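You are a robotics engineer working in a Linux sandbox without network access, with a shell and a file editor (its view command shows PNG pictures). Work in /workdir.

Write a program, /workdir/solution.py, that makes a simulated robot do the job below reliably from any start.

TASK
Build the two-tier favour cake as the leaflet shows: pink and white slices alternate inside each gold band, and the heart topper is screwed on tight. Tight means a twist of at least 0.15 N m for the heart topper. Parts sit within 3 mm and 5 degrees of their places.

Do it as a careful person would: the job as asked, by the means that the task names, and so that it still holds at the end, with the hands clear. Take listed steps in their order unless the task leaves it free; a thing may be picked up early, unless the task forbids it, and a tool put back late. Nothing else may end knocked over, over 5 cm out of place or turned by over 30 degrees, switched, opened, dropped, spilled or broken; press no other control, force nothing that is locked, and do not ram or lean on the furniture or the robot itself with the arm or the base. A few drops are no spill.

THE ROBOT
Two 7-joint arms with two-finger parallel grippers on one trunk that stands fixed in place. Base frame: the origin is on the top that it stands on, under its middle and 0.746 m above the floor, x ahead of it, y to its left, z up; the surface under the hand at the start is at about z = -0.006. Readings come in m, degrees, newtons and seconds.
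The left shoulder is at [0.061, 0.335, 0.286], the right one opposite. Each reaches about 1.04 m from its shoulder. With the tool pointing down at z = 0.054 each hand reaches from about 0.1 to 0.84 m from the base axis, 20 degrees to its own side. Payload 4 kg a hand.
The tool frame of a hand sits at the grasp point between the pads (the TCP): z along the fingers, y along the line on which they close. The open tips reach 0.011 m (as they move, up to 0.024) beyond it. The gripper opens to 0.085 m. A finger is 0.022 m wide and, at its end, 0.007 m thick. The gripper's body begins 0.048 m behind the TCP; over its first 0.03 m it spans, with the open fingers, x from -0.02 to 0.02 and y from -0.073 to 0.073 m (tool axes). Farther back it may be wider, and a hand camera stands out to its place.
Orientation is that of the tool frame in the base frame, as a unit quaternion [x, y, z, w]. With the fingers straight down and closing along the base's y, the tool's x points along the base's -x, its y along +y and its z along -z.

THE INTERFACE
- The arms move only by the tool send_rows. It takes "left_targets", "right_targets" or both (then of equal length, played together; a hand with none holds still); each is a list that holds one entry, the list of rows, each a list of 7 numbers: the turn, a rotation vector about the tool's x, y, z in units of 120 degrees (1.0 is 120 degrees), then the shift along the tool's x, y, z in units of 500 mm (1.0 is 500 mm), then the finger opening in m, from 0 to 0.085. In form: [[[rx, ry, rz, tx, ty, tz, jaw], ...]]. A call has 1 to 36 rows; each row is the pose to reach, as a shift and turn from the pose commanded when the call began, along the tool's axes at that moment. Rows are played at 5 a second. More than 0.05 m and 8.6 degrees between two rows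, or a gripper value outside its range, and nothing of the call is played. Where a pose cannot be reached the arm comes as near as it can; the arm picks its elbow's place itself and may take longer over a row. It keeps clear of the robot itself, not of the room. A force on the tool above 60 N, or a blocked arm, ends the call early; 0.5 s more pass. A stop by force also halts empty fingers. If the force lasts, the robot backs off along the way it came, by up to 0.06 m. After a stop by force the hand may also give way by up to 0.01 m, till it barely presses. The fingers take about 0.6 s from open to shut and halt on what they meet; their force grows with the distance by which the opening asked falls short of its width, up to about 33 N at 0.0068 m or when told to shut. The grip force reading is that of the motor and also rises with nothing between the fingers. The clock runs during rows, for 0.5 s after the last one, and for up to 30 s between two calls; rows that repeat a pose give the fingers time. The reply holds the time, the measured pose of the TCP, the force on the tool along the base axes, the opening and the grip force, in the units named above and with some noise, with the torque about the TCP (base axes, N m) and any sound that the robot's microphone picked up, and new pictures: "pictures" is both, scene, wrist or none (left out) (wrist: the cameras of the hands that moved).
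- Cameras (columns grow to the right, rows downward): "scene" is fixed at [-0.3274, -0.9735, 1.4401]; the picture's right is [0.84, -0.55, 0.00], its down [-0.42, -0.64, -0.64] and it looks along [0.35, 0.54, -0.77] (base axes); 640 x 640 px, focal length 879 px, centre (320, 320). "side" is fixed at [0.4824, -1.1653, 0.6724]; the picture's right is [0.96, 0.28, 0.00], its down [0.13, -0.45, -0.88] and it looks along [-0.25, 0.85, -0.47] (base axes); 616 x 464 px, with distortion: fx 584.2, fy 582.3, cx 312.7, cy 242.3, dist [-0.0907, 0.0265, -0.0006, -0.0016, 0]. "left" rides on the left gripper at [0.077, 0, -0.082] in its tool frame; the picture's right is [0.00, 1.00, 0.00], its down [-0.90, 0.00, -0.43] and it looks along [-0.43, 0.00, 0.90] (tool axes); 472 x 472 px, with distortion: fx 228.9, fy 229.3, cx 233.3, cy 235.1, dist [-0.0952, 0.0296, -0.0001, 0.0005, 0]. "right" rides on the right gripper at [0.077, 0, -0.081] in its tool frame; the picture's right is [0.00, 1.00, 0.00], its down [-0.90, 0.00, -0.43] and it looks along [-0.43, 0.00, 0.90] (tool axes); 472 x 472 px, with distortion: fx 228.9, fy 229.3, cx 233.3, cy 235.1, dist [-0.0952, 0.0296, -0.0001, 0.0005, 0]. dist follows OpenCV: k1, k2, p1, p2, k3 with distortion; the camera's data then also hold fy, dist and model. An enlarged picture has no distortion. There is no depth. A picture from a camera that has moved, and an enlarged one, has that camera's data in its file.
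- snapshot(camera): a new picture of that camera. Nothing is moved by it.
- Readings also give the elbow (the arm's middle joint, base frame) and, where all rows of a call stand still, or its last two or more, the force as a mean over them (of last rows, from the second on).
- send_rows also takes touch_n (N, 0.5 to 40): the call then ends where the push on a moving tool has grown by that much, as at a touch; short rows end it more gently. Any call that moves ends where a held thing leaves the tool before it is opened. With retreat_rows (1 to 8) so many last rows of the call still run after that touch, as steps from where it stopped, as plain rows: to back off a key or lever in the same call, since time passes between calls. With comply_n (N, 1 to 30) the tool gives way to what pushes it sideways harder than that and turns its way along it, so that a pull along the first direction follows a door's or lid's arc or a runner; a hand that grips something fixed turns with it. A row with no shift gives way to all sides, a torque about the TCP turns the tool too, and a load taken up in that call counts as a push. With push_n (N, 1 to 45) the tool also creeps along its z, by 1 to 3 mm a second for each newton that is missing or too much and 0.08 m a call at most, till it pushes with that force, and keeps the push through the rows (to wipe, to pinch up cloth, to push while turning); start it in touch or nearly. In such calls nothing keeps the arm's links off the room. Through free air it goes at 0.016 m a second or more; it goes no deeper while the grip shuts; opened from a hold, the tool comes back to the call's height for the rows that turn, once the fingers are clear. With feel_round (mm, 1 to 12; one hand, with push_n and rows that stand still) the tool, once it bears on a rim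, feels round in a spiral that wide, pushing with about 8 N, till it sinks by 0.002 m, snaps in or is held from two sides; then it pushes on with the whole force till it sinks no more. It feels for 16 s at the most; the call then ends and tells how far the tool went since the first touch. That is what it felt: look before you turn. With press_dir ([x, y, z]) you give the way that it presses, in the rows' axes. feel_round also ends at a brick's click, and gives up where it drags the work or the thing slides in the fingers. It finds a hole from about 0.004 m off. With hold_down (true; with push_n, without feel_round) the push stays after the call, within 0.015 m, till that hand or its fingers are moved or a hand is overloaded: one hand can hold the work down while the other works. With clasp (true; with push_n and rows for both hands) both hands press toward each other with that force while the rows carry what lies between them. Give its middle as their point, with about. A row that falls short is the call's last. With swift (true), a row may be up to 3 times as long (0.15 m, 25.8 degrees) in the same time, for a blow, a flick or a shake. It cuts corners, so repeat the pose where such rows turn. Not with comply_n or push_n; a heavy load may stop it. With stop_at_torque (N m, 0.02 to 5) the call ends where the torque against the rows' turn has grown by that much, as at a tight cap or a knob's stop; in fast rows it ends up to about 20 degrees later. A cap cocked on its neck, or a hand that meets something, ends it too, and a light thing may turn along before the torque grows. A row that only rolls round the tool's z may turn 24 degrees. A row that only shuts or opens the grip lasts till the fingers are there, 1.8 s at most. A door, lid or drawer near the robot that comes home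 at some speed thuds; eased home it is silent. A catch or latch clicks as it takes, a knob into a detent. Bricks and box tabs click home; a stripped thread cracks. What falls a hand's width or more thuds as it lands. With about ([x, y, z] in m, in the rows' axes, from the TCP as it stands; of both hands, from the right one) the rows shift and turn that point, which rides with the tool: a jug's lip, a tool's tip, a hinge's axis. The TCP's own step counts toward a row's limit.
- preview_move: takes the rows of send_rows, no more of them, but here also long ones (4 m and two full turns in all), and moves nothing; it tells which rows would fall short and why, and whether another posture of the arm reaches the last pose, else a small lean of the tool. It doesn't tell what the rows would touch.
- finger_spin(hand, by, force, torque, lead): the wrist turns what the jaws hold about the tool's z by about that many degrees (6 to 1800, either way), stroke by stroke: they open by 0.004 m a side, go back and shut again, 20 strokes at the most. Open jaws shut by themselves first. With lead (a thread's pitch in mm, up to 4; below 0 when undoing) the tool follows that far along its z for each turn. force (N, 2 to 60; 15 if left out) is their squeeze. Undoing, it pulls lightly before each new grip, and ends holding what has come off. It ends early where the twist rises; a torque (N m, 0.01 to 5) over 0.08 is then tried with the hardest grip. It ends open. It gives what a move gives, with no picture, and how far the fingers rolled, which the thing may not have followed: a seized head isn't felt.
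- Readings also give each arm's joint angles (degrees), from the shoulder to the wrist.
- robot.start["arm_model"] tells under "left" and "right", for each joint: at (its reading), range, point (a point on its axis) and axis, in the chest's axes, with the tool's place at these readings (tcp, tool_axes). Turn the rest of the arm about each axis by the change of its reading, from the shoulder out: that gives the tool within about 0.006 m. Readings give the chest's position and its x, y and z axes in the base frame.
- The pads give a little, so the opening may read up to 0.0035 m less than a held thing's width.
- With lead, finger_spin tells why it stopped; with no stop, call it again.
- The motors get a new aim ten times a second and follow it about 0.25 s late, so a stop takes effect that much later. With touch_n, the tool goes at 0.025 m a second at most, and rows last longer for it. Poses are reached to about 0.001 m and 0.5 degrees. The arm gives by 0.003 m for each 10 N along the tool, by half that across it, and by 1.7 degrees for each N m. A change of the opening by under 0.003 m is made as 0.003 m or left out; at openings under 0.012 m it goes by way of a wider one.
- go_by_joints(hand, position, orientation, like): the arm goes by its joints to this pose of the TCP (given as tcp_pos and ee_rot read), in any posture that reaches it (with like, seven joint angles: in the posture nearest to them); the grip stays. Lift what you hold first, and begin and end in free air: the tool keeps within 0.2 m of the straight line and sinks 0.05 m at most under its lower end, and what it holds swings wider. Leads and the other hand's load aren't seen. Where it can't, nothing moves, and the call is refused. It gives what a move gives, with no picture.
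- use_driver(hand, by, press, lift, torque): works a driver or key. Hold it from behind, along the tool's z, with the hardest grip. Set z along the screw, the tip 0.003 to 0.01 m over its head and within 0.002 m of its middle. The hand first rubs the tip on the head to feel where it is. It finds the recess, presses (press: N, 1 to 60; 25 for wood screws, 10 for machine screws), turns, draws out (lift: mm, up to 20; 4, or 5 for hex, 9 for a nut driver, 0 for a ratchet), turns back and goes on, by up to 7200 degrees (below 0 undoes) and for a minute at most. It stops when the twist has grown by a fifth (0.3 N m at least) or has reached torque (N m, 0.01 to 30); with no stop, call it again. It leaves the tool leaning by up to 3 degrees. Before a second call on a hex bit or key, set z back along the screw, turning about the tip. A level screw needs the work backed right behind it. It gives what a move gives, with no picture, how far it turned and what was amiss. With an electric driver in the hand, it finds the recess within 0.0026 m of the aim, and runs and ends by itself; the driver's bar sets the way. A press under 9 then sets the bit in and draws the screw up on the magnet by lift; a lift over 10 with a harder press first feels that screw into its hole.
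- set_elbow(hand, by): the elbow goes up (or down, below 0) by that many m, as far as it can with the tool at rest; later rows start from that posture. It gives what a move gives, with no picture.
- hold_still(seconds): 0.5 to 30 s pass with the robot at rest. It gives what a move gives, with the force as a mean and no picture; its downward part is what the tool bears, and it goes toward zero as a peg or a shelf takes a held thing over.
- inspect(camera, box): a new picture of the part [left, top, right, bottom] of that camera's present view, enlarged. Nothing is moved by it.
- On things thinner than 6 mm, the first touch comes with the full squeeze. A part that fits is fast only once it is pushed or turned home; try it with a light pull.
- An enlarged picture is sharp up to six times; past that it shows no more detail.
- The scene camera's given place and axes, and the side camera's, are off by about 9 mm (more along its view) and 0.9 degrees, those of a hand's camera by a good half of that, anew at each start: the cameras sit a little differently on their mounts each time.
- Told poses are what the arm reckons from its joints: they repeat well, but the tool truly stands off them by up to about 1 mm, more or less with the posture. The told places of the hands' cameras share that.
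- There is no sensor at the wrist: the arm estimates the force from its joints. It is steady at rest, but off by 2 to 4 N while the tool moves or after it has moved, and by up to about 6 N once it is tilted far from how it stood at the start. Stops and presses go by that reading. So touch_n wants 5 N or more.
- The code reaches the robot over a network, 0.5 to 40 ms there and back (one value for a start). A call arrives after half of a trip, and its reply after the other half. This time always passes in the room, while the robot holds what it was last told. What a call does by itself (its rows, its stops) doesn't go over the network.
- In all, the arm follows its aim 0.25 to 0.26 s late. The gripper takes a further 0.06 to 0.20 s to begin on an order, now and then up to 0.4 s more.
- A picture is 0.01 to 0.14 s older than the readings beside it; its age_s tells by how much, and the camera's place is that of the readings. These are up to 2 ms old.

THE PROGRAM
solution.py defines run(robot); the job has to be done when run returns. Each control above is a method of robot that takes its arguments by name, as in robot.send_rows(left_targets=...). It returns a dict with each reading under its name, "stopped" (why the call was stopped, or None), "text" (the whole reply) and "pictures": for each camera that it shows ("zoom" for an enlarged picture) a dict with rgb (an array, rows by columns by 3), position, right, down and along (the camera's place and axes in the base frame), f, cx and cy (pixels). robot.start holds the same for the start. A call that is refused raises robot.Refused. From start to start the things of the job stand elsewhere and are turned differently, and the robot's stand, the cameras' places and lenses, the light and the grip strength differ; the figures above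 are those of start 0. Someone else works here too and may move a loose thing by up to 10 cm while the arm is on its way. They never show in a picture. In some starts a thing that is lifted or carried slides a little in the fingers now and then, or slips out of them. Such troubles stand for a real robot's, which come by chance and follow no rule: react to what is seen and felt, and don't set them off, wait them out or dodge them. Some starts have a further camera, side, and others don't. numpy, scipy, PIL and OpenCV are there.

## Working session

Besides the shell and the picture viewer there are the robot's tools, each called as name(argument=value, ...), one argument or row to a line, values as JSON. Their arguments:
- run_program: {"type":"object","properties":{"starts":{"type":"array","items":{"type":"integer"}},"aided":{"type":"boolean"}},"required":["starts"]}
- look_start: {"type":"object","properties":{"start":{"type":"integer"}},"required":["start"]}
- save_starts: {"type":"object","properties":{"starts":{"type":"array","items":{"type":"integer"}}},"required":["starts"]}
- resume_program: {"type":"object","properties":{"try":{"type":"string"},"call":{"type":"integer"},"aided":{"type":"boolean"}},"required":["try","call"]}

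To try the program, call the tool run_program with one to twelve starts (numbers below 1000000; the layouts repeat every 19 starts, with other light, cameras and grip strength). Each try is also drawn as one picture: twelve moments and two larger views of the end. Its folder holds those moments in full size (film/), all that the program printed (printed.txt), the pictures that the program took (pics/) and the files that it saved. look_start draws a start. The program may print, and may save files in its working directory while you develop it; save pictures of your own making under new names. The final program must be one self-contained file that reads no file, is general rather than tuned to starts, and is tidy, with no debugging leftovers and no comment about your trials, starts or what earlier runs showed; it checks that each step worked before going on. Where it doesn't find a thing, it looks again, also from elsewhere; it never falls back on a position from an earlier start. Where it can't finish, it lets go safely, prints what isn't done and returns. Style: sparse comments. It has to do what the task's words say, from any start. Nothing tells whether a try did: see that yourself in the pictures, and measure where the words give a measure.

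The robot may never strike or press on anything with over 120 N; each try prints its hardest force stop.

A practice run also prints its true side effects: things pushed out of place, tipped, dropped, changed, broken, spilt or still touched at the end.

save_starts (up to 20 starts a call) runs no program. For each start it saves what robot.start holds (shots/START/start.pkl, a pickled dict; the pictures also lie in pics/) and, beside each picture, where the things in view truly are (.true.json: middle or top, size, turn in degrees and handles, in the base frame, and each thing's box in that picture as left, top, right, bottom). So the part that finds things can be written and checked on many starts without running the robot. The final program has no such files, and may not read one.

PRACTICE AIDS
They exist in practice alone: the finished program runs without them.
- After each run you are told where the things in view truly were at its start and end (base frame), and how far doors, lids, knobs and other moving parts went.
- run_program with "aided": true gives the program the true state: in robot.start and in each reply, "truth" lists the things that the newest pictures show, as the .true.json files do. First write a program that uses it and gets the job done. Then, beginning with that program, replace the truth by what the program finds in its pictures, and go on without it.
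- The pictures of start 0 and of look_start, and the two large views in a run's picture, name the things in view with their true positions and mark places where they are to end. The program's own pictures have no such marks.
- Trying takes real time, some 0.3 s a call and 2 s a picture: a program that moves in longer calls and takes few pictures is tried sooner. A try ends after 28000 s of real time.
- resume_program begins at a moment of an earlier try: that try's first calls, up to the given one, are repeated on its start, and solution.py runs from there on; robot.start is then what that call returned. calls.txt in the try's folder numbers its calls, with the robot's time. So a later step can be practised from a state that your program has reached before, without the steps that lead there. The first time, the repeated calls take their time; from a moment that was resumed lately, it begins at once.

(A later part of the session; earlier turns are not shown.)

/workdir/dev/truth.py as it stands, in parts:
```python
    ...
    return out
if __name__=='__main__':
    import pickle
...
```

View /workdir/dev/scenes_a.png

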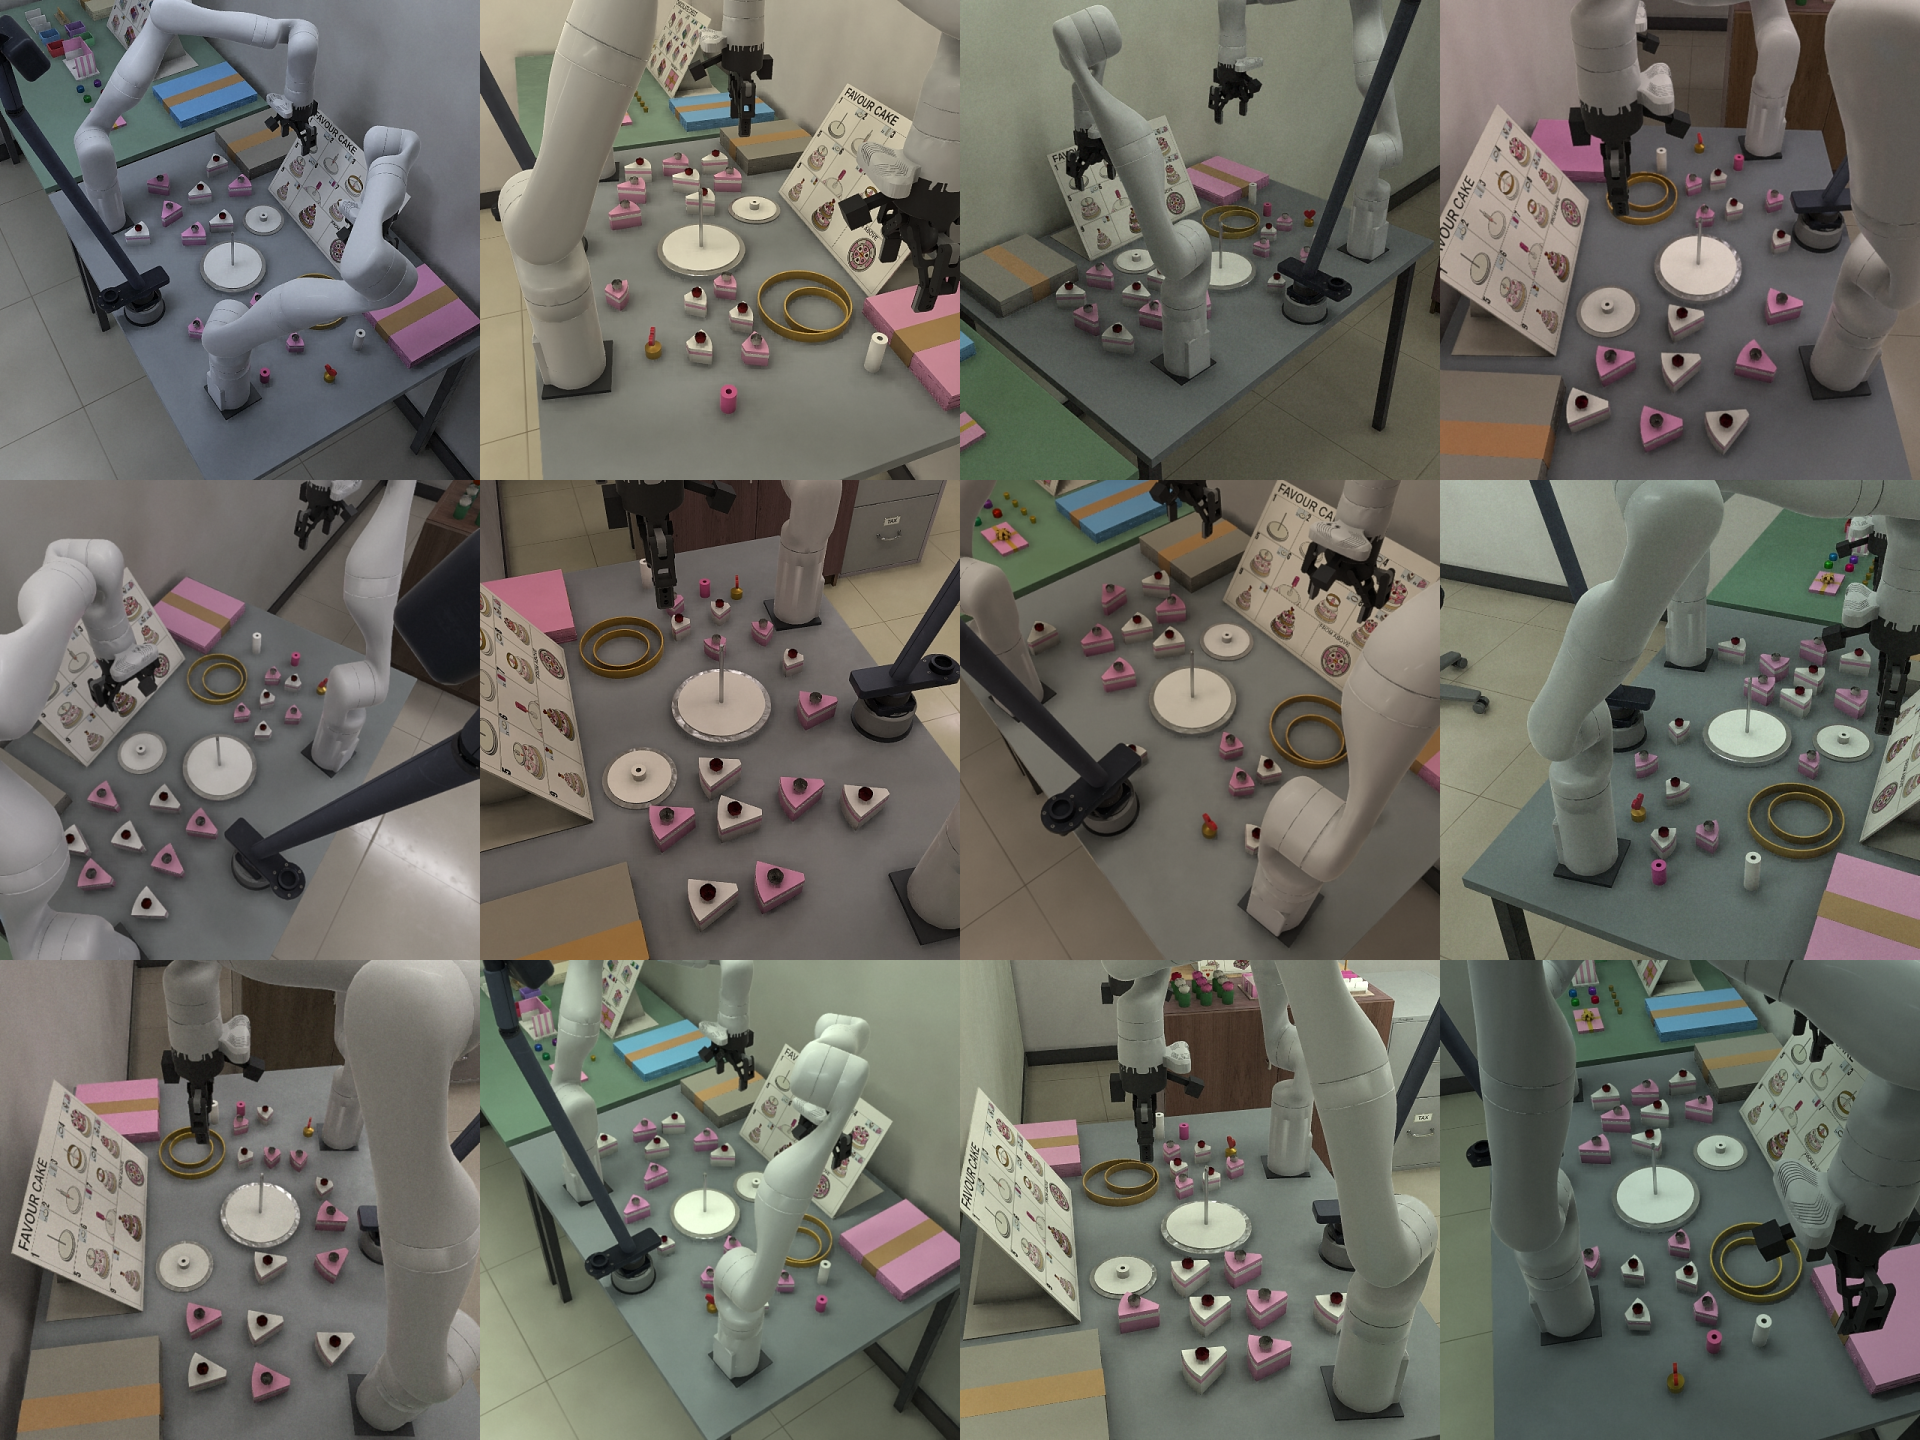

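```bash
cd /workdir; cat > dev/base.py <<'E'
import numpy as np, cv2, pickle
from scipy.spatial.transform import Rotation as Rot

def down(yaw=0.0, pitch=0.0):
    return Rot.from_euler('z', yaw, degrees=True) * Rot.from_euler('y', pitch, degrees=True) * Rot.from_quat([0,1,0,0])

class Bot:
    def __init__(s, robot):
        s.r=robot; s.last=robot.start
        s.cmd={h:(np.array(robot.start[h+'_tcp_pos']),Rot.from_quat(robot.start[h+'_ee_rot'])) for h in('left','right')}
        s.jaw={h:0.085 for h in s.cmd}
    def move(s,h,p,R=None,jaw=None,step=0.04,**kw):
        p0,R0=s.cmd[h]; R=R0 if R is None else R; p=np.array(p,float)
        if jaw is not None: s.jaw[h]=jaw
        rv=(R0.inv()*R).as_rotvec(); d=R0.inv().apply(p-p0)
        n=int(max(1,np.ceil(np.linalg.norm(d)/step),np.ceil(np.degrees(np.linalg.norm(rv))/8)))
        rows=[list(np.degrees(rv)/120*k/n)+list(d/0.5*k/n)+[s.jaw[h]] for k in range(1,n+1)]
        s.last=s.r.send_rows(**{h+'_targets':[rows]},**kw)
        s.cmd[h]=(p,R)
        return s.last
E
cat dev/base.py > solution.py; cat >> solution.py <<'E'

def run(robot):
    b=Bot(robot)
    print(robot.start.keys())
    for t in robot.start.get('truth',[]): print(t)
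    r=b.move('right',[0.35,-0.4,0.3],down(0))
    r=b.move('left',[0.45,-0.03,0.22],down(0,-70),pictures='wrist')
    print(r['text'])
    z=robot.inspect(camera='left',box=[0,0,472,472]); print(z['text'], {k:(v if k!='rgb' else v.shape) for k,v in z['pictures']['zoom'].items()})
    r=b.move('left',[0.40,-0.03,0.22],down(0,-40),pictures='wrist')
    z=robot.inspect(camera='left',box=[0,0,472,472])
    r=b.move('left',[0.40,0.3,0.25],down(0),pictures='wrist')
    r=b.move('right',[0.40,-0.03,0.25],down(180,20),pictures='wrist')
    print(r['text'])
    z=robot.inspect(camera='right',box=[0,0,472,472])
    z=robot.inspect(camera='right',box=[100,0,336,236]); print(z['text'], {k:(v if k!='rgb' else v.shape) for k,v in z['pictures']['zoom'].items()})
    for t in z.get('truth',[]): print(t)
E
```

```text
(no output)
```

run_program(
  starts=[0],
  aided=true,
)

```text
start 0: the program ran to its end; ended at 12 s after 9 calls; force stops 0; side effects: none; picture: runs/002_start0/film.png
truly, at the start (base frame, m): cake board middle [0.271, -0.012, 0.07], turned -93.0 degrees; long white pillar middle [0.398, -0.397, 0.027], turned -64.0 degrees; large gold band middle [0.394, -0.233, 0.004], turned -93.0 degrees; silver tier plate middle [0.444, 0.09, 0.005], turned -93.0 degrees; short pink pillar middle [0.15, -0.344, 0.012], turned -72.0 degrees; small gold band middle [0.374, -0.227, 0.003], turned -83.0 degrees; large pink cake slice middle [0.229, 0.135, 0.023], turned -99.0 degrees; large white cake slice middle [0.096, 0.223, 0.023], turned -97.0 degrees; large pink cake slice middle [0.213, 0.246, 0.023], turned -58.0 degrees; large white cake slice middle [0.321, 0.133, 0.023], turned -96.0 degrees; large pink cake slice middle [0.245,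 0.369, 0.023], turned -114.0 degrees; large white cake slice middle [0.327, 0.267, 0.023], turned -90.0 degrees; large pink cake slice middle [0.446, 0.227, 0.023], turned -95.0 degrees; large white cake slice middle [0.433, 0.345, 0.023], turned -74.0 degrees; small pink cake slice middle [0.078, -0.138, 0.018], turned -102.0 degrees; small white cake slice middle [0.189, -0.156, 0.018], turned -77.0 degrees
truly, at the end (base frame, m): cake board middle [0.271, -0.012, 0.07], turned -93.0 degrees; long white pillar middle [0.398, -0.397, 0.027], turned -64.0 degrees; large gold band middle [0.394, -0.233, 0.004], turned -93.0 degrees; silver tier plate middle [0.444, 0.09, 0.005], turned -93.0 degrees; short pink pillar middle [0.15, -0.344, 0.012], turned -72.0 degrees; small gold band middle [0.374, -0.227, 0.003], turned -83.0 degrees; large pink cake slice middle [0.229, 0.135, 0.023], turned -99.0 degrees; large white cake slice middle [0.096, 0.223, 0.023], turned -97.0 degrees; large pink cake slice middle [0.213, 0.246, 0.023], turned -58.0 degrees; large white cake slice middle [0.321, 0.133, 0.023], turned -96.0 degrees; large pink cake slice middle [0.245, 0.369, 0.023], turned -114.0 degrees; large white cake slice middle [0.327, 0.267, 0.023], turned -90.0 degrees; large pink cake slice middle [0.446, 0.227, 0.023], turned -95.0 degrees; large white cake slice middle [0.433, 0.345, 0.023], turned -74.0 degrees; small pink cake slice middle [0.078, -0.138, 0.018], turned -102.0 degrees; small white cake slice middle [0.189, -0.156, 0.018], turned -77.0 degrees
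 422.8, 'cx': 267.0, 'cy': 469.8, 'age_s': 0.13, 'rgb': (472, 472, 3)}
{'name': 'cake board', 'centre': [0.271, -0.012, 0.07], 'size': [0.184, 0.184, 0.153], 'yaw': -93.0, 'tilt': 0, 'foot_top_z': [-0.006, 0.147]}
{'name': 'long white pillar', 'centre': [0.398, -0.397, 0.027], 'size': [0.024, 0.024, 0.066], 'yaw': -64.0, 'tilt': 0, 'foot_top_z': [-0.006, 0.06]}
{'name': 'large gold band', 'centre': [0.394, -0.233, 0.004], 'size': [0.169, 0.169, 0.02], 'yaw': -93.0, 'tilt': 0, 'foot_top_z': [-0.006, 0.014]}
{'name': 'silver tier plate', 'centre': [0.444, 0.09, 0.005], 'size': [0.124, 0.124, 0.023], 'yaw': -93.0, 'tilt': 0, 'foot_top_z': [-0.006, 0.017]}
{'name': 'short pink pillar', 'centre': [0.15, -0.344, 0.012], 'size': [0.024, 0.024, 0.036], 'yaw': -72.0, 'tilt': 0, 'foot_top_z': [-0.006, 0.03]}
{'name': 'small gold band', 'centre': [0.374, -0.227, 0.003], 'size': [0.113, 0.113, 0.018], 'yaw': -83.0, 'tilt': 0, 'foot_top_z': [-0.006, 0.012]}
{'name': 'large pink cake slice', 'centre': [0.229, 0.135, 0.023], 'size': [0.06, 0.066, 0.058], 'yaw': -99.0, 'tilt': 0, 'foot_top_z': [-0.006, 0.052]}
{'name': 'large white cake slice', 'centre': [0.096, 0.223, 0.023], 'size': [0.06, 0.066, 0.058], 'yaw': -97.0, 'tilt': 0, 'foot_top_z': [-0.006, 0.052]}
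{'name': 'large pink cake slice', 'centre': [0.213, 0.246, 0.023], 'size': [0.06, 0.066, 0.058], 'yaw': -58.0, 'tilt': 0, 'foot_top_z': [-0.006, 0.052]}
{'name': 'large white cake slice', 'centre': [0.321, 0.133, 0.023], 'size': [0.06, 0.066, 0.058], 'yaw': -96.0, 'tilt': 0, 'foot_top_z': [-0.006, 0.052]}
{'name': 'large pink cake slice', 'centre': [0.245, 0.369, 0.023], 'size': [0.06, 0.066, 0.058], 'yaw': -114.0, 'tilt': 0, 'foot_top_z': [-0.006, 0.052]}
{'name': 'large white cake slice', 'centre': [0.327, 0.267, 0.023], 'size': [0.06, 0.066, 0.058], 'yaw': -90.0, 'tilt': 0, 'foot_top_z': [-0.006, 0.052]}
{'name': 'large pink cake slice', 'centre': [0.446, 0.227, 0.023], 'size': [0.06, 0.066, 0.058], 'yaw': -95.0, 'tilt': 0, 'foot_top_z': [-0.006, 0.052]}
{'name': 'large white cake slice', 'centre': [0.433, 0.345, 0.023], 'size': [0.06, 0.066, 0.058], 'yaw': -74.0, 'tilt': 0, 'foot_top_z': [-0.006, 0.052]}
{'name': 'small pink cake slice', 'centre': [0.078, -0.138, 0.018], 'size': [0.051, 0.038, 0.048], 'yaw': -102.0, 'tilt': 0, 'foot_top_z': [-0.006, 0.042]}
{'name': 'small white cake slice', 'centre': [0.189, -0.156, 0.018], 'size': [0.051, 0.038, 0.048], 'yaw': -77.0, 'tilt': 0, 'foot_top_z': [-0.006, 0.042]}
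```

```bash
cd /workdir; ls -R runs/002_start0; cat runs/002_start0/calls.txt; grep -v "^{'name" runs/002_start0/printed.txt | cut -c1-600
```

```text
runs/002_start0:
calls.txt
film
film.png
pics
printed.txt
solution.py

runs/002_start0/film:
00_0s.png
01_0s.png
02_6s.png
03_6s.png
04_6s.png
05_6s.png
06_12s.png
07_12s.png
08_12s.png
09_12s.png
10_12s.png
11_12s.png

runs/002_start0/pics:
000_left.json
000_left.png
000_right.json
000_right.png
000_scene.json
000_scene.png
000_side.json
000_side.png
002_left.json
002_left.png
003_zoom.json
003_zoom.png
004_left.json
004_left.png
006_zoom.json
006_zoom.png
007_left.json
007_left.png
008_right.json
008_right.png
010_zoom.json
010_zoom.png
011_zoom.json
011_zoom.png
1 1.3 s send_rows
2 4.2 s send_rows
3 4.2 s inspect
4 5.6 s send_rows
5 5.6 s inspect
6 8.2 s send_rows
7 11.5 s send_rows
8 11.6 s inspect
9 11.6 s inspect
dict_keys(['stopped', 'text', 'time_s', 'left_tcp_pos', 'left_ee_rot', 'left_wrist_force', 'left_ft_torque', 'left_grip_width', 'left_gripper_force', 'left_joint angles', 'left_elbow', 'right_tcp_pos', 'right_ee_rot', 'right_wrist_force', 'right_ft_torque', 'right_grip_width', 'right_gripper_force', 'right_joint angles', 'right_elbow', 'chest position', 'chest axes', 'truth', 'pictures', 'arm_model'])
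time_s: 4.2
left_tcp_pos: [0.4496, -0.0306, 0.22]
left_ee_rot: [0.001, 0.819, 0.0, 0.574]
left_wrist_force: [-0.1, 0.1, 0.8]
left_ft_torque: [0.06, 0.51, -0.34]
left_grip_width: 0.0852
left_gripper_force: 0.0
left_joint angles: [73.6, 37.9, -1.2, 120.6, 97.1, 66.5, 23.0]
left_elbow: [0.1382, 0.084, 0.6181]
right_tcp_pos: [0.3496, -0.4, 0.2999]
right_ee_rot: [0.001, 1.0, 0.0, 0.0]
right_wrist_force: [1.0, 0.9, 0.0]
right_ft_torque: [-0.11, 0.1, -0.14]
right_grip_width: 0.0852
right_gripper_force: 0.0
right_joint angles: [-77.6, 40.9, -109.5, 106.7, 38.1, 89.5, 142.0]
right_elbow: [0.1049, -0.597, 0.6078]
left joints allow a turn about the tool's z of: [150.0, -200.0]
chest position: [-0.0001, 0.0001, 0.2858]
chest axes: [[1.0, 0.0, 0.0], [0.0, 1.0, 0.0], [0.0, 0.0, 1.0]]
0.93 times; it has an f, cx and cy of its own {'position': array([ 0.3473, -0.03  ,  0.1751]), 'right': array([0.0037, 1.    , 0.0019]), 'down': array([-0.0971, -0.0015,  0.9953]), 'along': array([ 0.9953, -0.0039,  0.0971]), 'f': 212.3, 'cx': 233.5, 'cy': 234.9, 'age_s': 0.112, 'rgb': (472, 472, 3)}
time_s: 11.5
left_tcp_pos: [0.3996, 0.2998, 0.2503]
left_ee_rot: [0.001, 1.0, 0.001, -0.001]
left_wrist_force: [-0.9, -1.1, 0.8]
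left_ft_torque: [-0.16, -0.06, -0.02]
left_grip_width: 0.0852
left_gripper_force: 0.0
left_joint angles: [-42.3, 16.3, -58.7, 107.1, 15.4, 65.2, 158.0]
left_elbow: [0.138, 0.4119, 0.6911]
right_tcp_pos: [0.3785, -0.1887, 0.2706]
right_ee_rot: [0.769, -0.625, 0.137, -0.002]
right_wrist_force: [-0.4, -1.0, -0.5]
right_ft_torque: [0.1, -0.09, -0.04]
right_grip_width: 0.0852
right_gripper_force: 0.0
right_joint angles: [-11.9, 62.3, -118.9, 109.7, 62.5, 117.4, 175.3]
right_elbow: [0.4189, -0.421, 0.486]
right hand out of reach, approached as far as the arm can: row 14 (row 14: joint 6, 7 at its end (1 is at the shoulder); short by 0.014 m and 7.0 degrees)
right joints allow a turn about the tool's z of: [360.0, 0.0]
chest position: [-0.0001, 0.0001, 0.2858]
chest axes: [[1.0, 0.0001, 0.0], [-0.0001, 1.0, 0.0], [0.0, 0.0, 1.0]]
1.85 times; it has an f, cx and cy of its own {'position': array([ 0.3757, -0.2499,  0.3649]), 'right': array([-0.9597, -0.219 , -0.1764]), 'down': array([-0.256 ,  0.9399,  0.226 ]), 'along': array([ 0.1163,  0.2621, -0.9581]), 'f': 422.8, 'cx': 267.0, 'cy': 469.8, 'age_s': 0.13, 'rgb': (472, 472, 3)}
```

View /workdir/runs/002_start0/film.png

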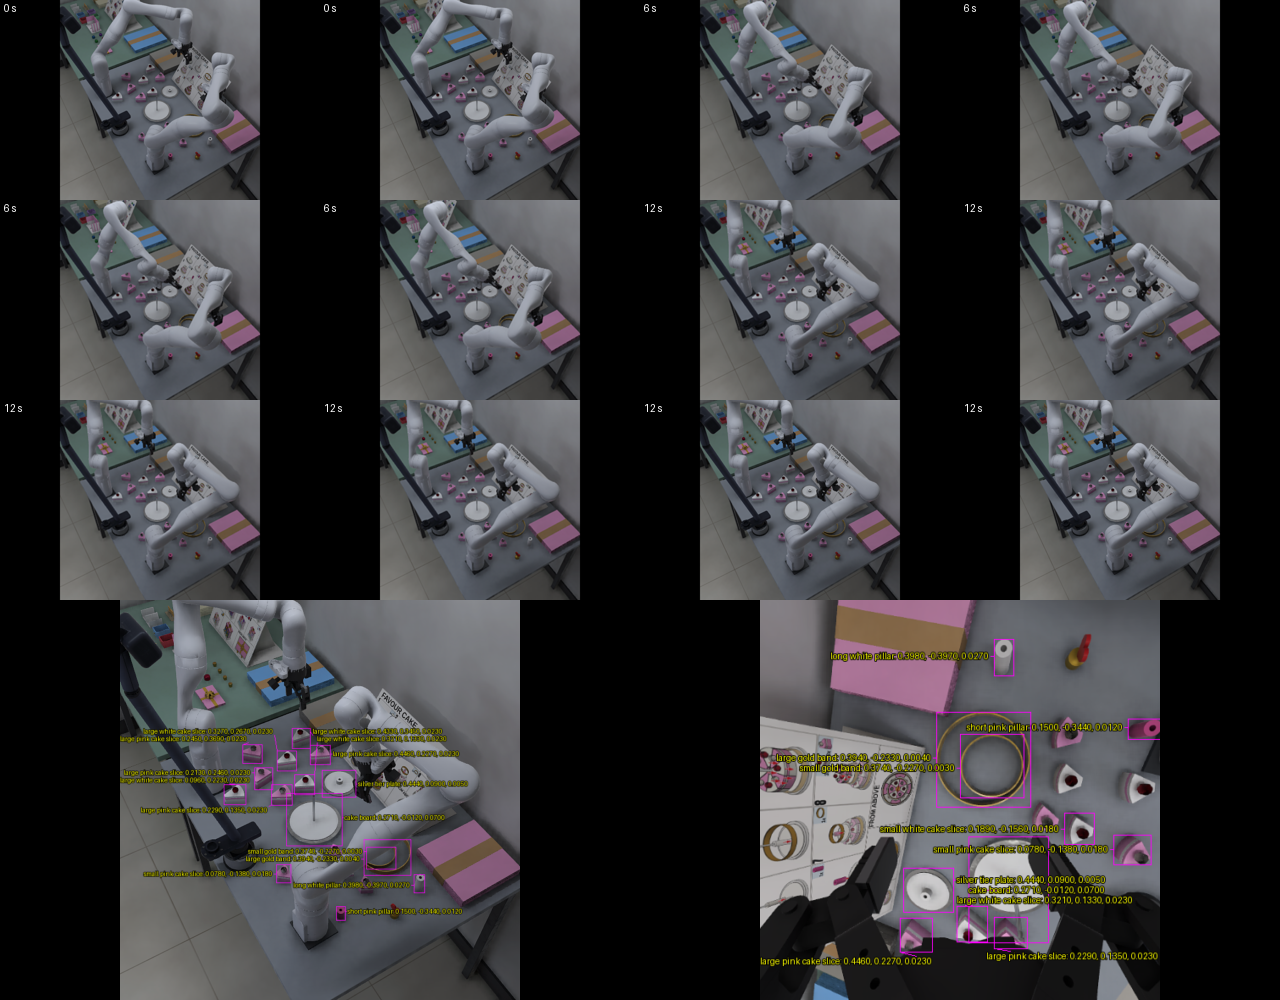

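```bash
cd /workdir; python - <<'E'
import cv2,numpy as np
a=[cv2.resize(cv2.rotate(cv2.imread(f'runs/002_start0/pics/{n}.png'),cv2.ROTATE_180),None,fx=2,fy=2,interpolation=cv2.INTER_CUBIC) for n in ('002_left','004_left')]
cv2.imwrite('dev/v.png',np.hstack(a))
E
```

```text
(no output)
```

View /workdir/dev/v.png

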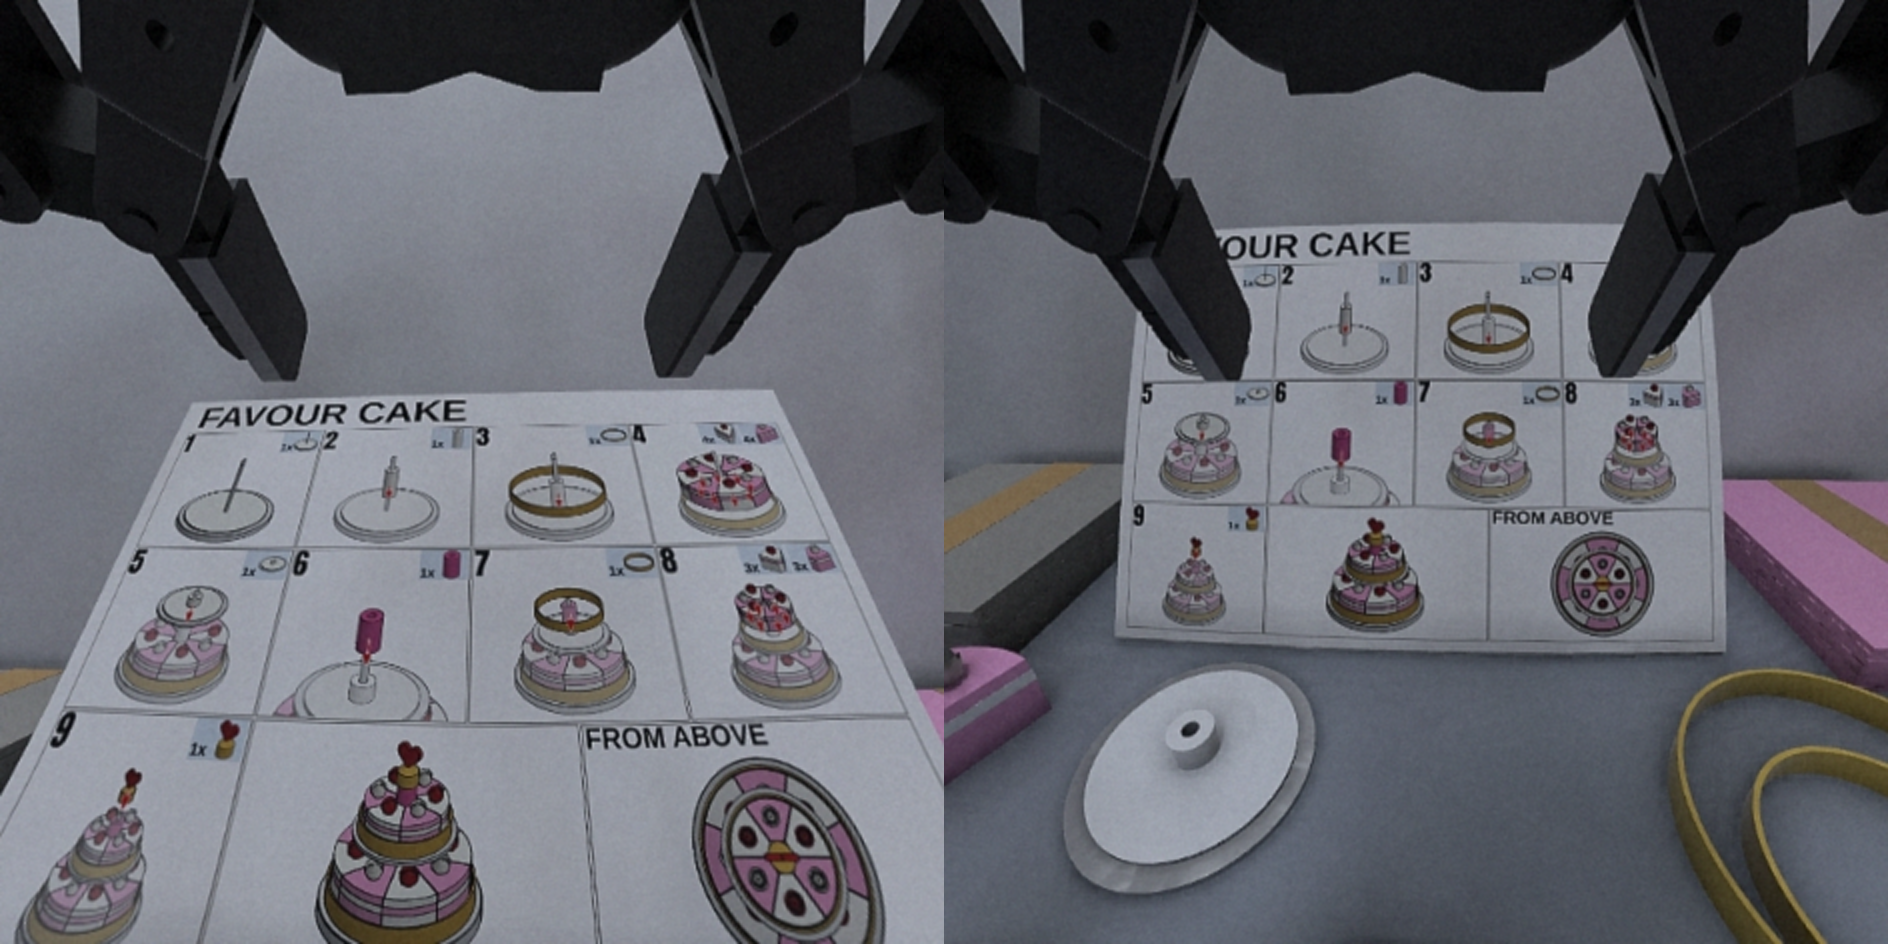

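```bash
cd /workdir; cat dev/base.py > solution.py; cat >> solution.py <<'E'

def proj(c,p):
    d=np.array(p)-c['position']; x=d@c['right']/(d@c['along']); y=d@c['down']/(d@c['along'])
    k=c.get('dist',[0,0]); r2=x*x+y*y; s=1+k[0]*r2+k[1]*r2*r2
    return c['cx']+c['f']*x*s, c['cy']+c.get('fy',c['f'])*y*s

def run(robot):
    b=Bot(robot)
    def zoom(h,r,p,half):
        c=r['pictures'][h]; u,v=proj(c,p); w=half/np.linalg.norm(np.array(p)-c['position'])*c['f']
        z=robot.inspect(camera=h,box=[int(u-w),int(v-w),int(u+w),int(v+w)]); print(z['text'], z['pictures']['zoom']['rgb'].shape)
    r=b.move('right',[0.35,-0.4,0.3],down(0))
    r=b.move('left',[0.40,-0.03,0.27],down(0,-40),jaw=0.085,pictures='wrist')
    for box in ([80,110,200,230],[180,110,300,230],[280,110,400,230],[80,200,200,320],[180,200,300,320],[280,200,400,320]):
        robot.inspect(camera='left',box=box)
    r=b.move('left',[0.30,0.2,0.12],down(0),pictures='wrist')
    zoom('left',r,[0.229,0.135,0.023],0.05)
    zoom('left',r,[0.321,0.133,0.023],0.05)
    zoom('left',r,[0.213,0.246,0.023],0.05)
    zoom('left',r,[0.444,0.09,0.005],0.07)
    r=b.move('left',[0.30,0.2,0.22],down(0))
    r=b.move('left',[0.30,0.1,0.22],down(0),pictures='wrist')
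    zoom('left',r,[0.271,-0.012,0.13],0.03)
    zoom('left',r,[0.271,-0.012,0.0],0.11)
    r=b.move('left',[0.30,0.3,0.22],down(0))
    r=b.move('right',[0.28,-0.34,0.12],down(0),pictures='wrist')
    zoom('right',r,[0.29,-0.43,0.02],0.05)
    zoom('right',r,[0.398,-0.397,0.027],0.05)
    zoom('right',r,[0.15,-0.344,0.012],0.04)
    zoom('right',r,[0.28,-0.28,0.02],0.05)
    zoom('right',r,[0.394,-0.233,0.004],0.1)
E
```

```text
(no output)
```

run_program(
  starts=[0],
)

```text
start 0: the program ran to its end; ended at 12 s after 24 calls; force stops 0; side effects: none; picture: runs/003_start0/film.png
truly, at the start (base frame, m): cake board middle [0.271, -0.012, 0.07], turned -93.0 degrees; long white pillar middle [0.398, -0.397, 0.027], turned -64.0 degrees; large gold band middle [0.394, -0.233, 0.004], turned -93.0 degrees; silver tier plate middle [0.444, 0.09, 0.005], turned -93.0 degrees; short pink pillar middle [0.15, -0.344, 0.012], turned -72.0 degrees; small gold band middle [0.374, -0.227, 0.003], turned -83.0 degrees; large pink cake slice middle [0.229, 0.135, 0.023], turned -99.0 degrees; large white cake slice middle [0.096, 0.223, 0.023], turned -97.0 degrees; large pink cake slice middle [0.213, 0.246, 0.023], turned -58.0 degrees; large white cake slice middle [0.321, 0.133, 0.023], turned -96.0 degrees; large pink cake slice middle [0.245, 0.369, 0.023], turned -114.0 degrees; large white cake slice middle [0.327, 0.267, 0.023], turned -90.0 degrees; large pink cake slice middle [0.446, 0.227, 0.023], turned -95.0 degrees; large white cake slice middle [0.433, 0.345, 0.023], turned -74.0 degrees; small pink cake slice middle [0.078, -0.138, 0.018], turned -102.0 degrees; small white cake slice middle [0.189, -0.156, 0.018], turned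 -77.0 degrees
truly, at the end (base frame, m): cake board middle [0.271, -0.012, 0.07], turned -93.0 degrees; long white pillar middle [0.398, -0.397, 0.027], turned -64.0 degrees; large gold band middle [0.394, -0.233, 0.004], turned -93.0 degrees; silver tier plate middle [0.444, 0.09, 0.005], turned -93.0 degrees; short pink pillar middle [0.15, -0.344, 0.012], turned -72.0 degrees; small gold band middle [0.374, -0.227, 0.003], turned -83.0 degrees; large pink cake slice middle [0.229, 0.135, 0.023], turned -99.0 degrees; large white cake slice middle [0.096, 0.223, 0.023], turned -97.0 degrees; large pink cake slice middle [0.213, 0.246, 0.023], turned -58.0 degrees; large white cake slice middle [0.321, 0.133, 0.023], turned -96.0 degrees; large pink cake slice middle [0.245, 0.369, 0.023], turned -114.0 degrees; large white cake slice middle [0.327, 0.267, 0.023], turned -90.0 degrees; large pink cake slice middle [0.446, 0.227, 0.023], turned -95.0 degrees; large white cake slice middle [0.433, 0.345, 0.023], turned -74.0 degrees; small pink cake slice middle [0.078, -0.138, 0.018], turned -102.0 degrees; small white cake slice middle [0.189, -0.156, 0.018], turned -77.0 degrees
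3.61 times; it has an f, cx and cy of its own (472, 472, 3)
4.22 times; it has an f, cx and cy of its own (472, 472, 3)
3.43 times; it has an f, cx and cy of its own (472, 472, 3)
4.29 times; it has an f, cx and cy of its own (472, 472, 3)
6.37 times; it has an f, cx and cy of its own (472, 472, 3)
2.83 times; it has an f, cx and cy of its own (472, 472, 3)
4.26 times; it has an f, cx and cy of its own (472, 472, 3)
5.11 times; it has an f, cx and cy of its own (472, 472, 3)
4.39 times; it has an f, cx and cy of its own (472, 472, 3)
4.09 times; it has an f, cx and cy of its own (472, 472, 3)
2.82 times; it has an f, cx and cy of its own (472, 472, 3)
```

```bash
cd /workdir; cat > dev/mont.py <<'E'
import sys,cv2,numpy as np,os
def mont(files,out,cols=4,size=472,rot=False):
    ims=[]
    for f in files:
        i=cv2.imread(f)
        if rot: i=cv2.rotate(i,cv2.ROTATE_180)
        s=size/max(i.shape[:2]); i=cv2.resize(i,None,fx=s,fy=s,interpolation=cv2.INTER_AREA if s<1 else cv2.INTER_CUBIC)
        c=np.zeros((size,size,3),np.uint8); c[:i.shape[0],:i.shape[1]]=i[:size,:size]
        cv2.putText(c,os.path.basename(f)[:-4],(3,14),0,0.5,(0,255,255),1); ims.append(c)
    while len(ims)%cols: ims.append(np.zeros((size,size,3),np.uint8))
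    cv2.imwrite(out,np.vstack([np.hstack(ims[k:k+cols]) for k in range(0,len(ims),cols)]))
if __name__=='__main__':
    mont(sys.argv[4:],sys.argv[1],int(sys.argv[2]),int(sys.argv[3]),bool(os.environ.get('ROT')))
E
ls runs/003_start0/pics/*.png; Z=($(ls runs/003_start0/pics/*zoom.png)); ROT=1 python dev/mont.py dev/v.png 3 560 ${Z[@]:0:6}; ROT=1 python dev/mont.py dev/v2.png 4 472 ${Z[@]:6} 
```

```text
runs/003_start0/pics/000_left.png
runs/003_start0/pics/000_right.png
runs/003_start0/pics/000_scene.png
runs/003_start0/pics/000_side.png
runs/003_start0/pics/002_left.png
runs/003_start0/pics/003_zoom.png
runs/003_start0/pics/004_zoom.png
runs/003_start0/pics/005_zoom.png
runs/003_start0/pics/006_zoom.png
runs/003_start0/pics/007_zoom.png
runs/003_start0/pics/008_zoom.png
runs/003_start0/pics/009_left.png
runs/003_start0/pics/011_zoom.png
runs/003_start0/pics/012_zoom.png
runs/003_start0/pics/013_zoom.png
runs/003_start0/pics/014_zoom.png
runs/003_start0/pics/016_left.png
runs/003_start0/pics/017_zoom.png
runs/003_start0/pics/018_zoom.png
runs/003_start0/pics/020_right.png
runs/003_start0/pics/022_zoom.png
runs/003_start0/pics/023_zoom.png
runs/003_start0/pics/024_zoom.png
runs/003_start0/pics/025_zoom.png
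runs/003_start0/pics/026_zoom.png
```

View /workdir/dev/v.png

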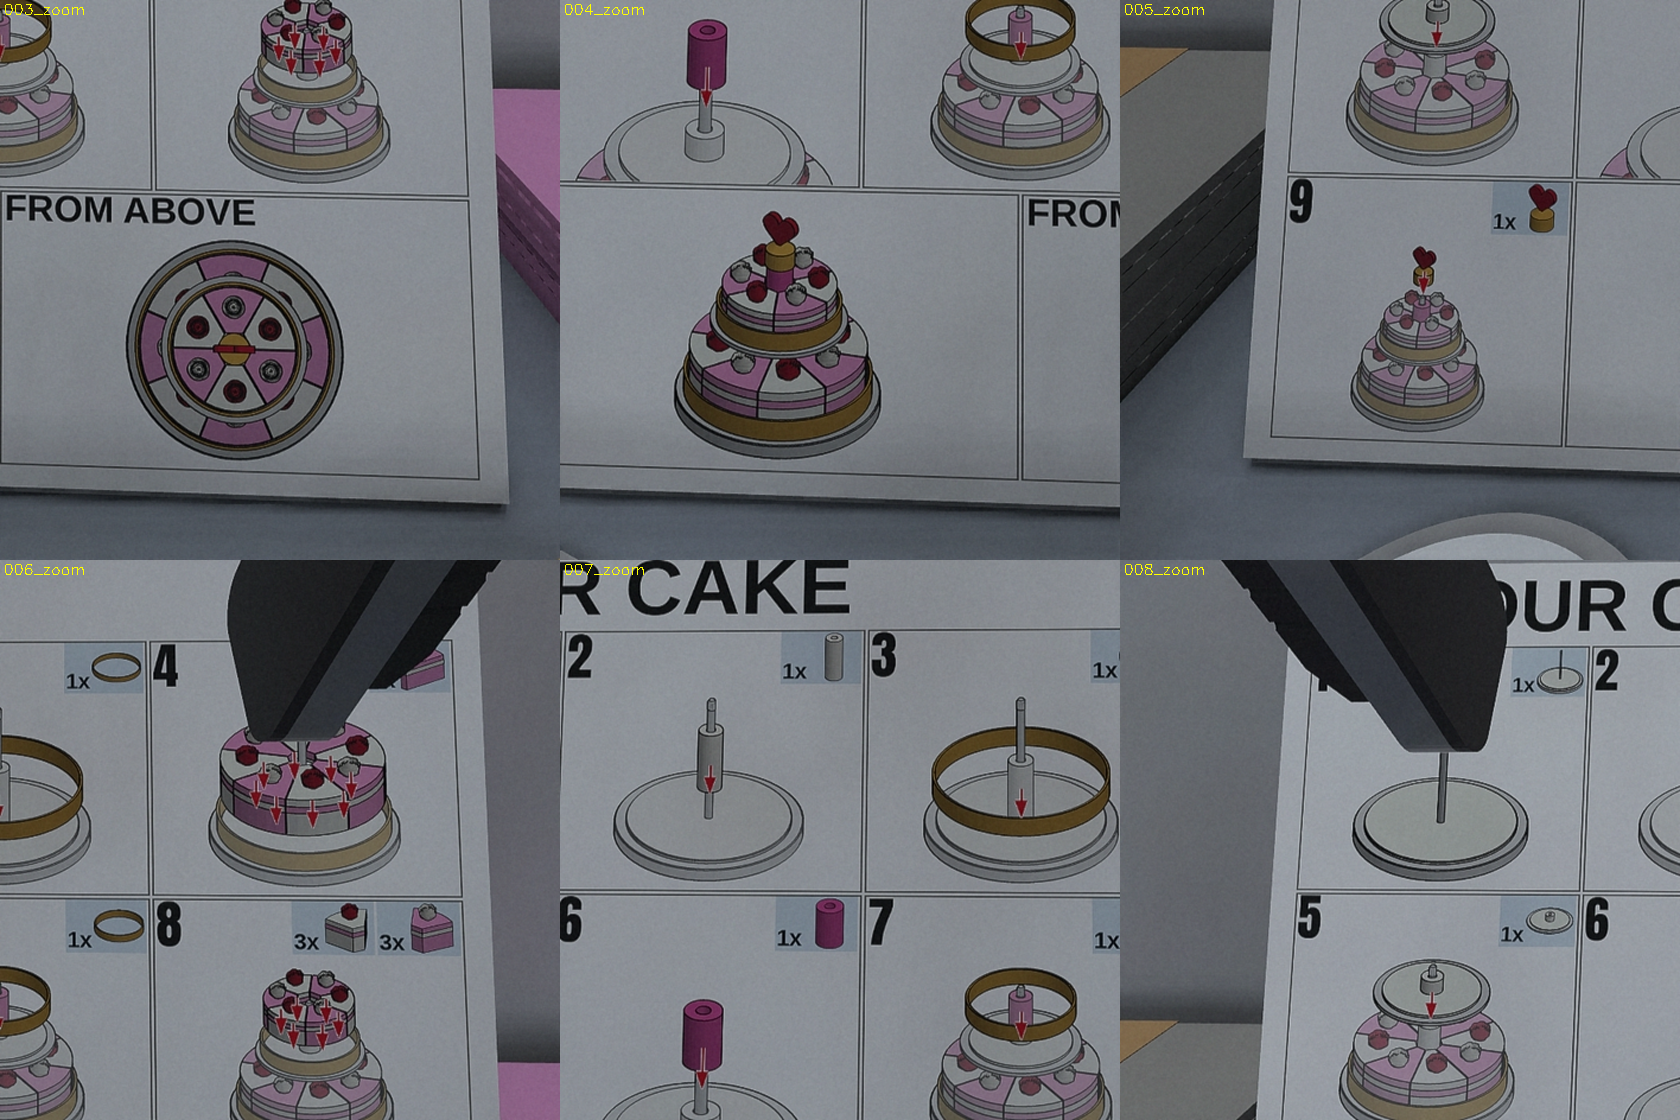

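View /workdir/dev/v2.png

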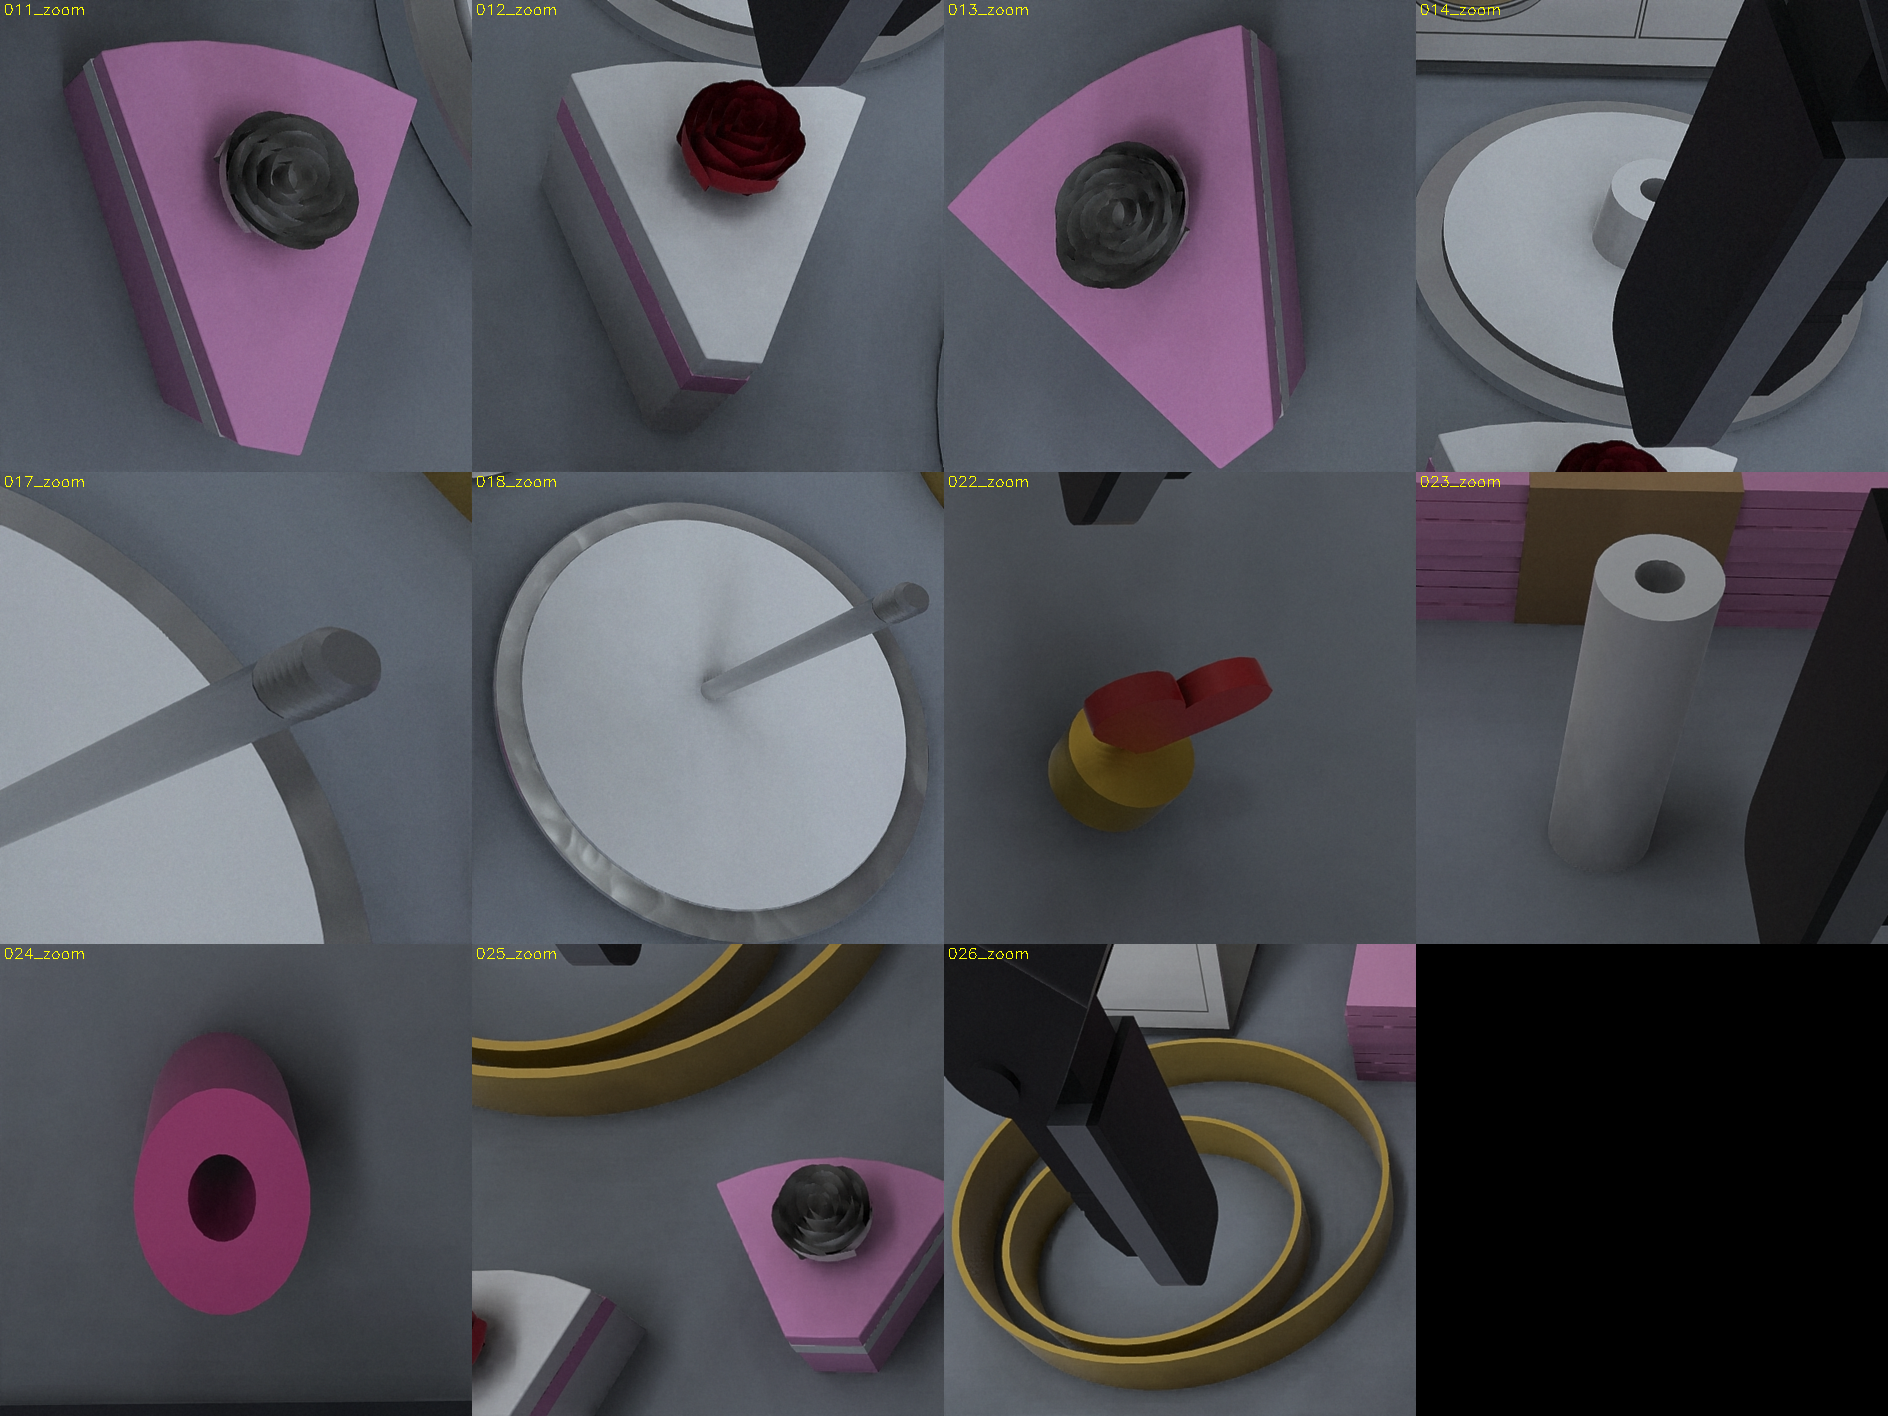

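```bash
cd /workdir; python - <<'E'
import sys; sys.path.insert(0,'dev')
from mont import mont
mont([f'shots/{s}/pics/000_{h}.png' for s in range(19) for h in (('right',) if s%3 else ('left',))],'dev/v.png',5,330)
mont([f'shots/{s}/pics/000_scene.png' for s in range(12,19)],'dev/v2.png',4,420)
E
```

```text
(no output)
```

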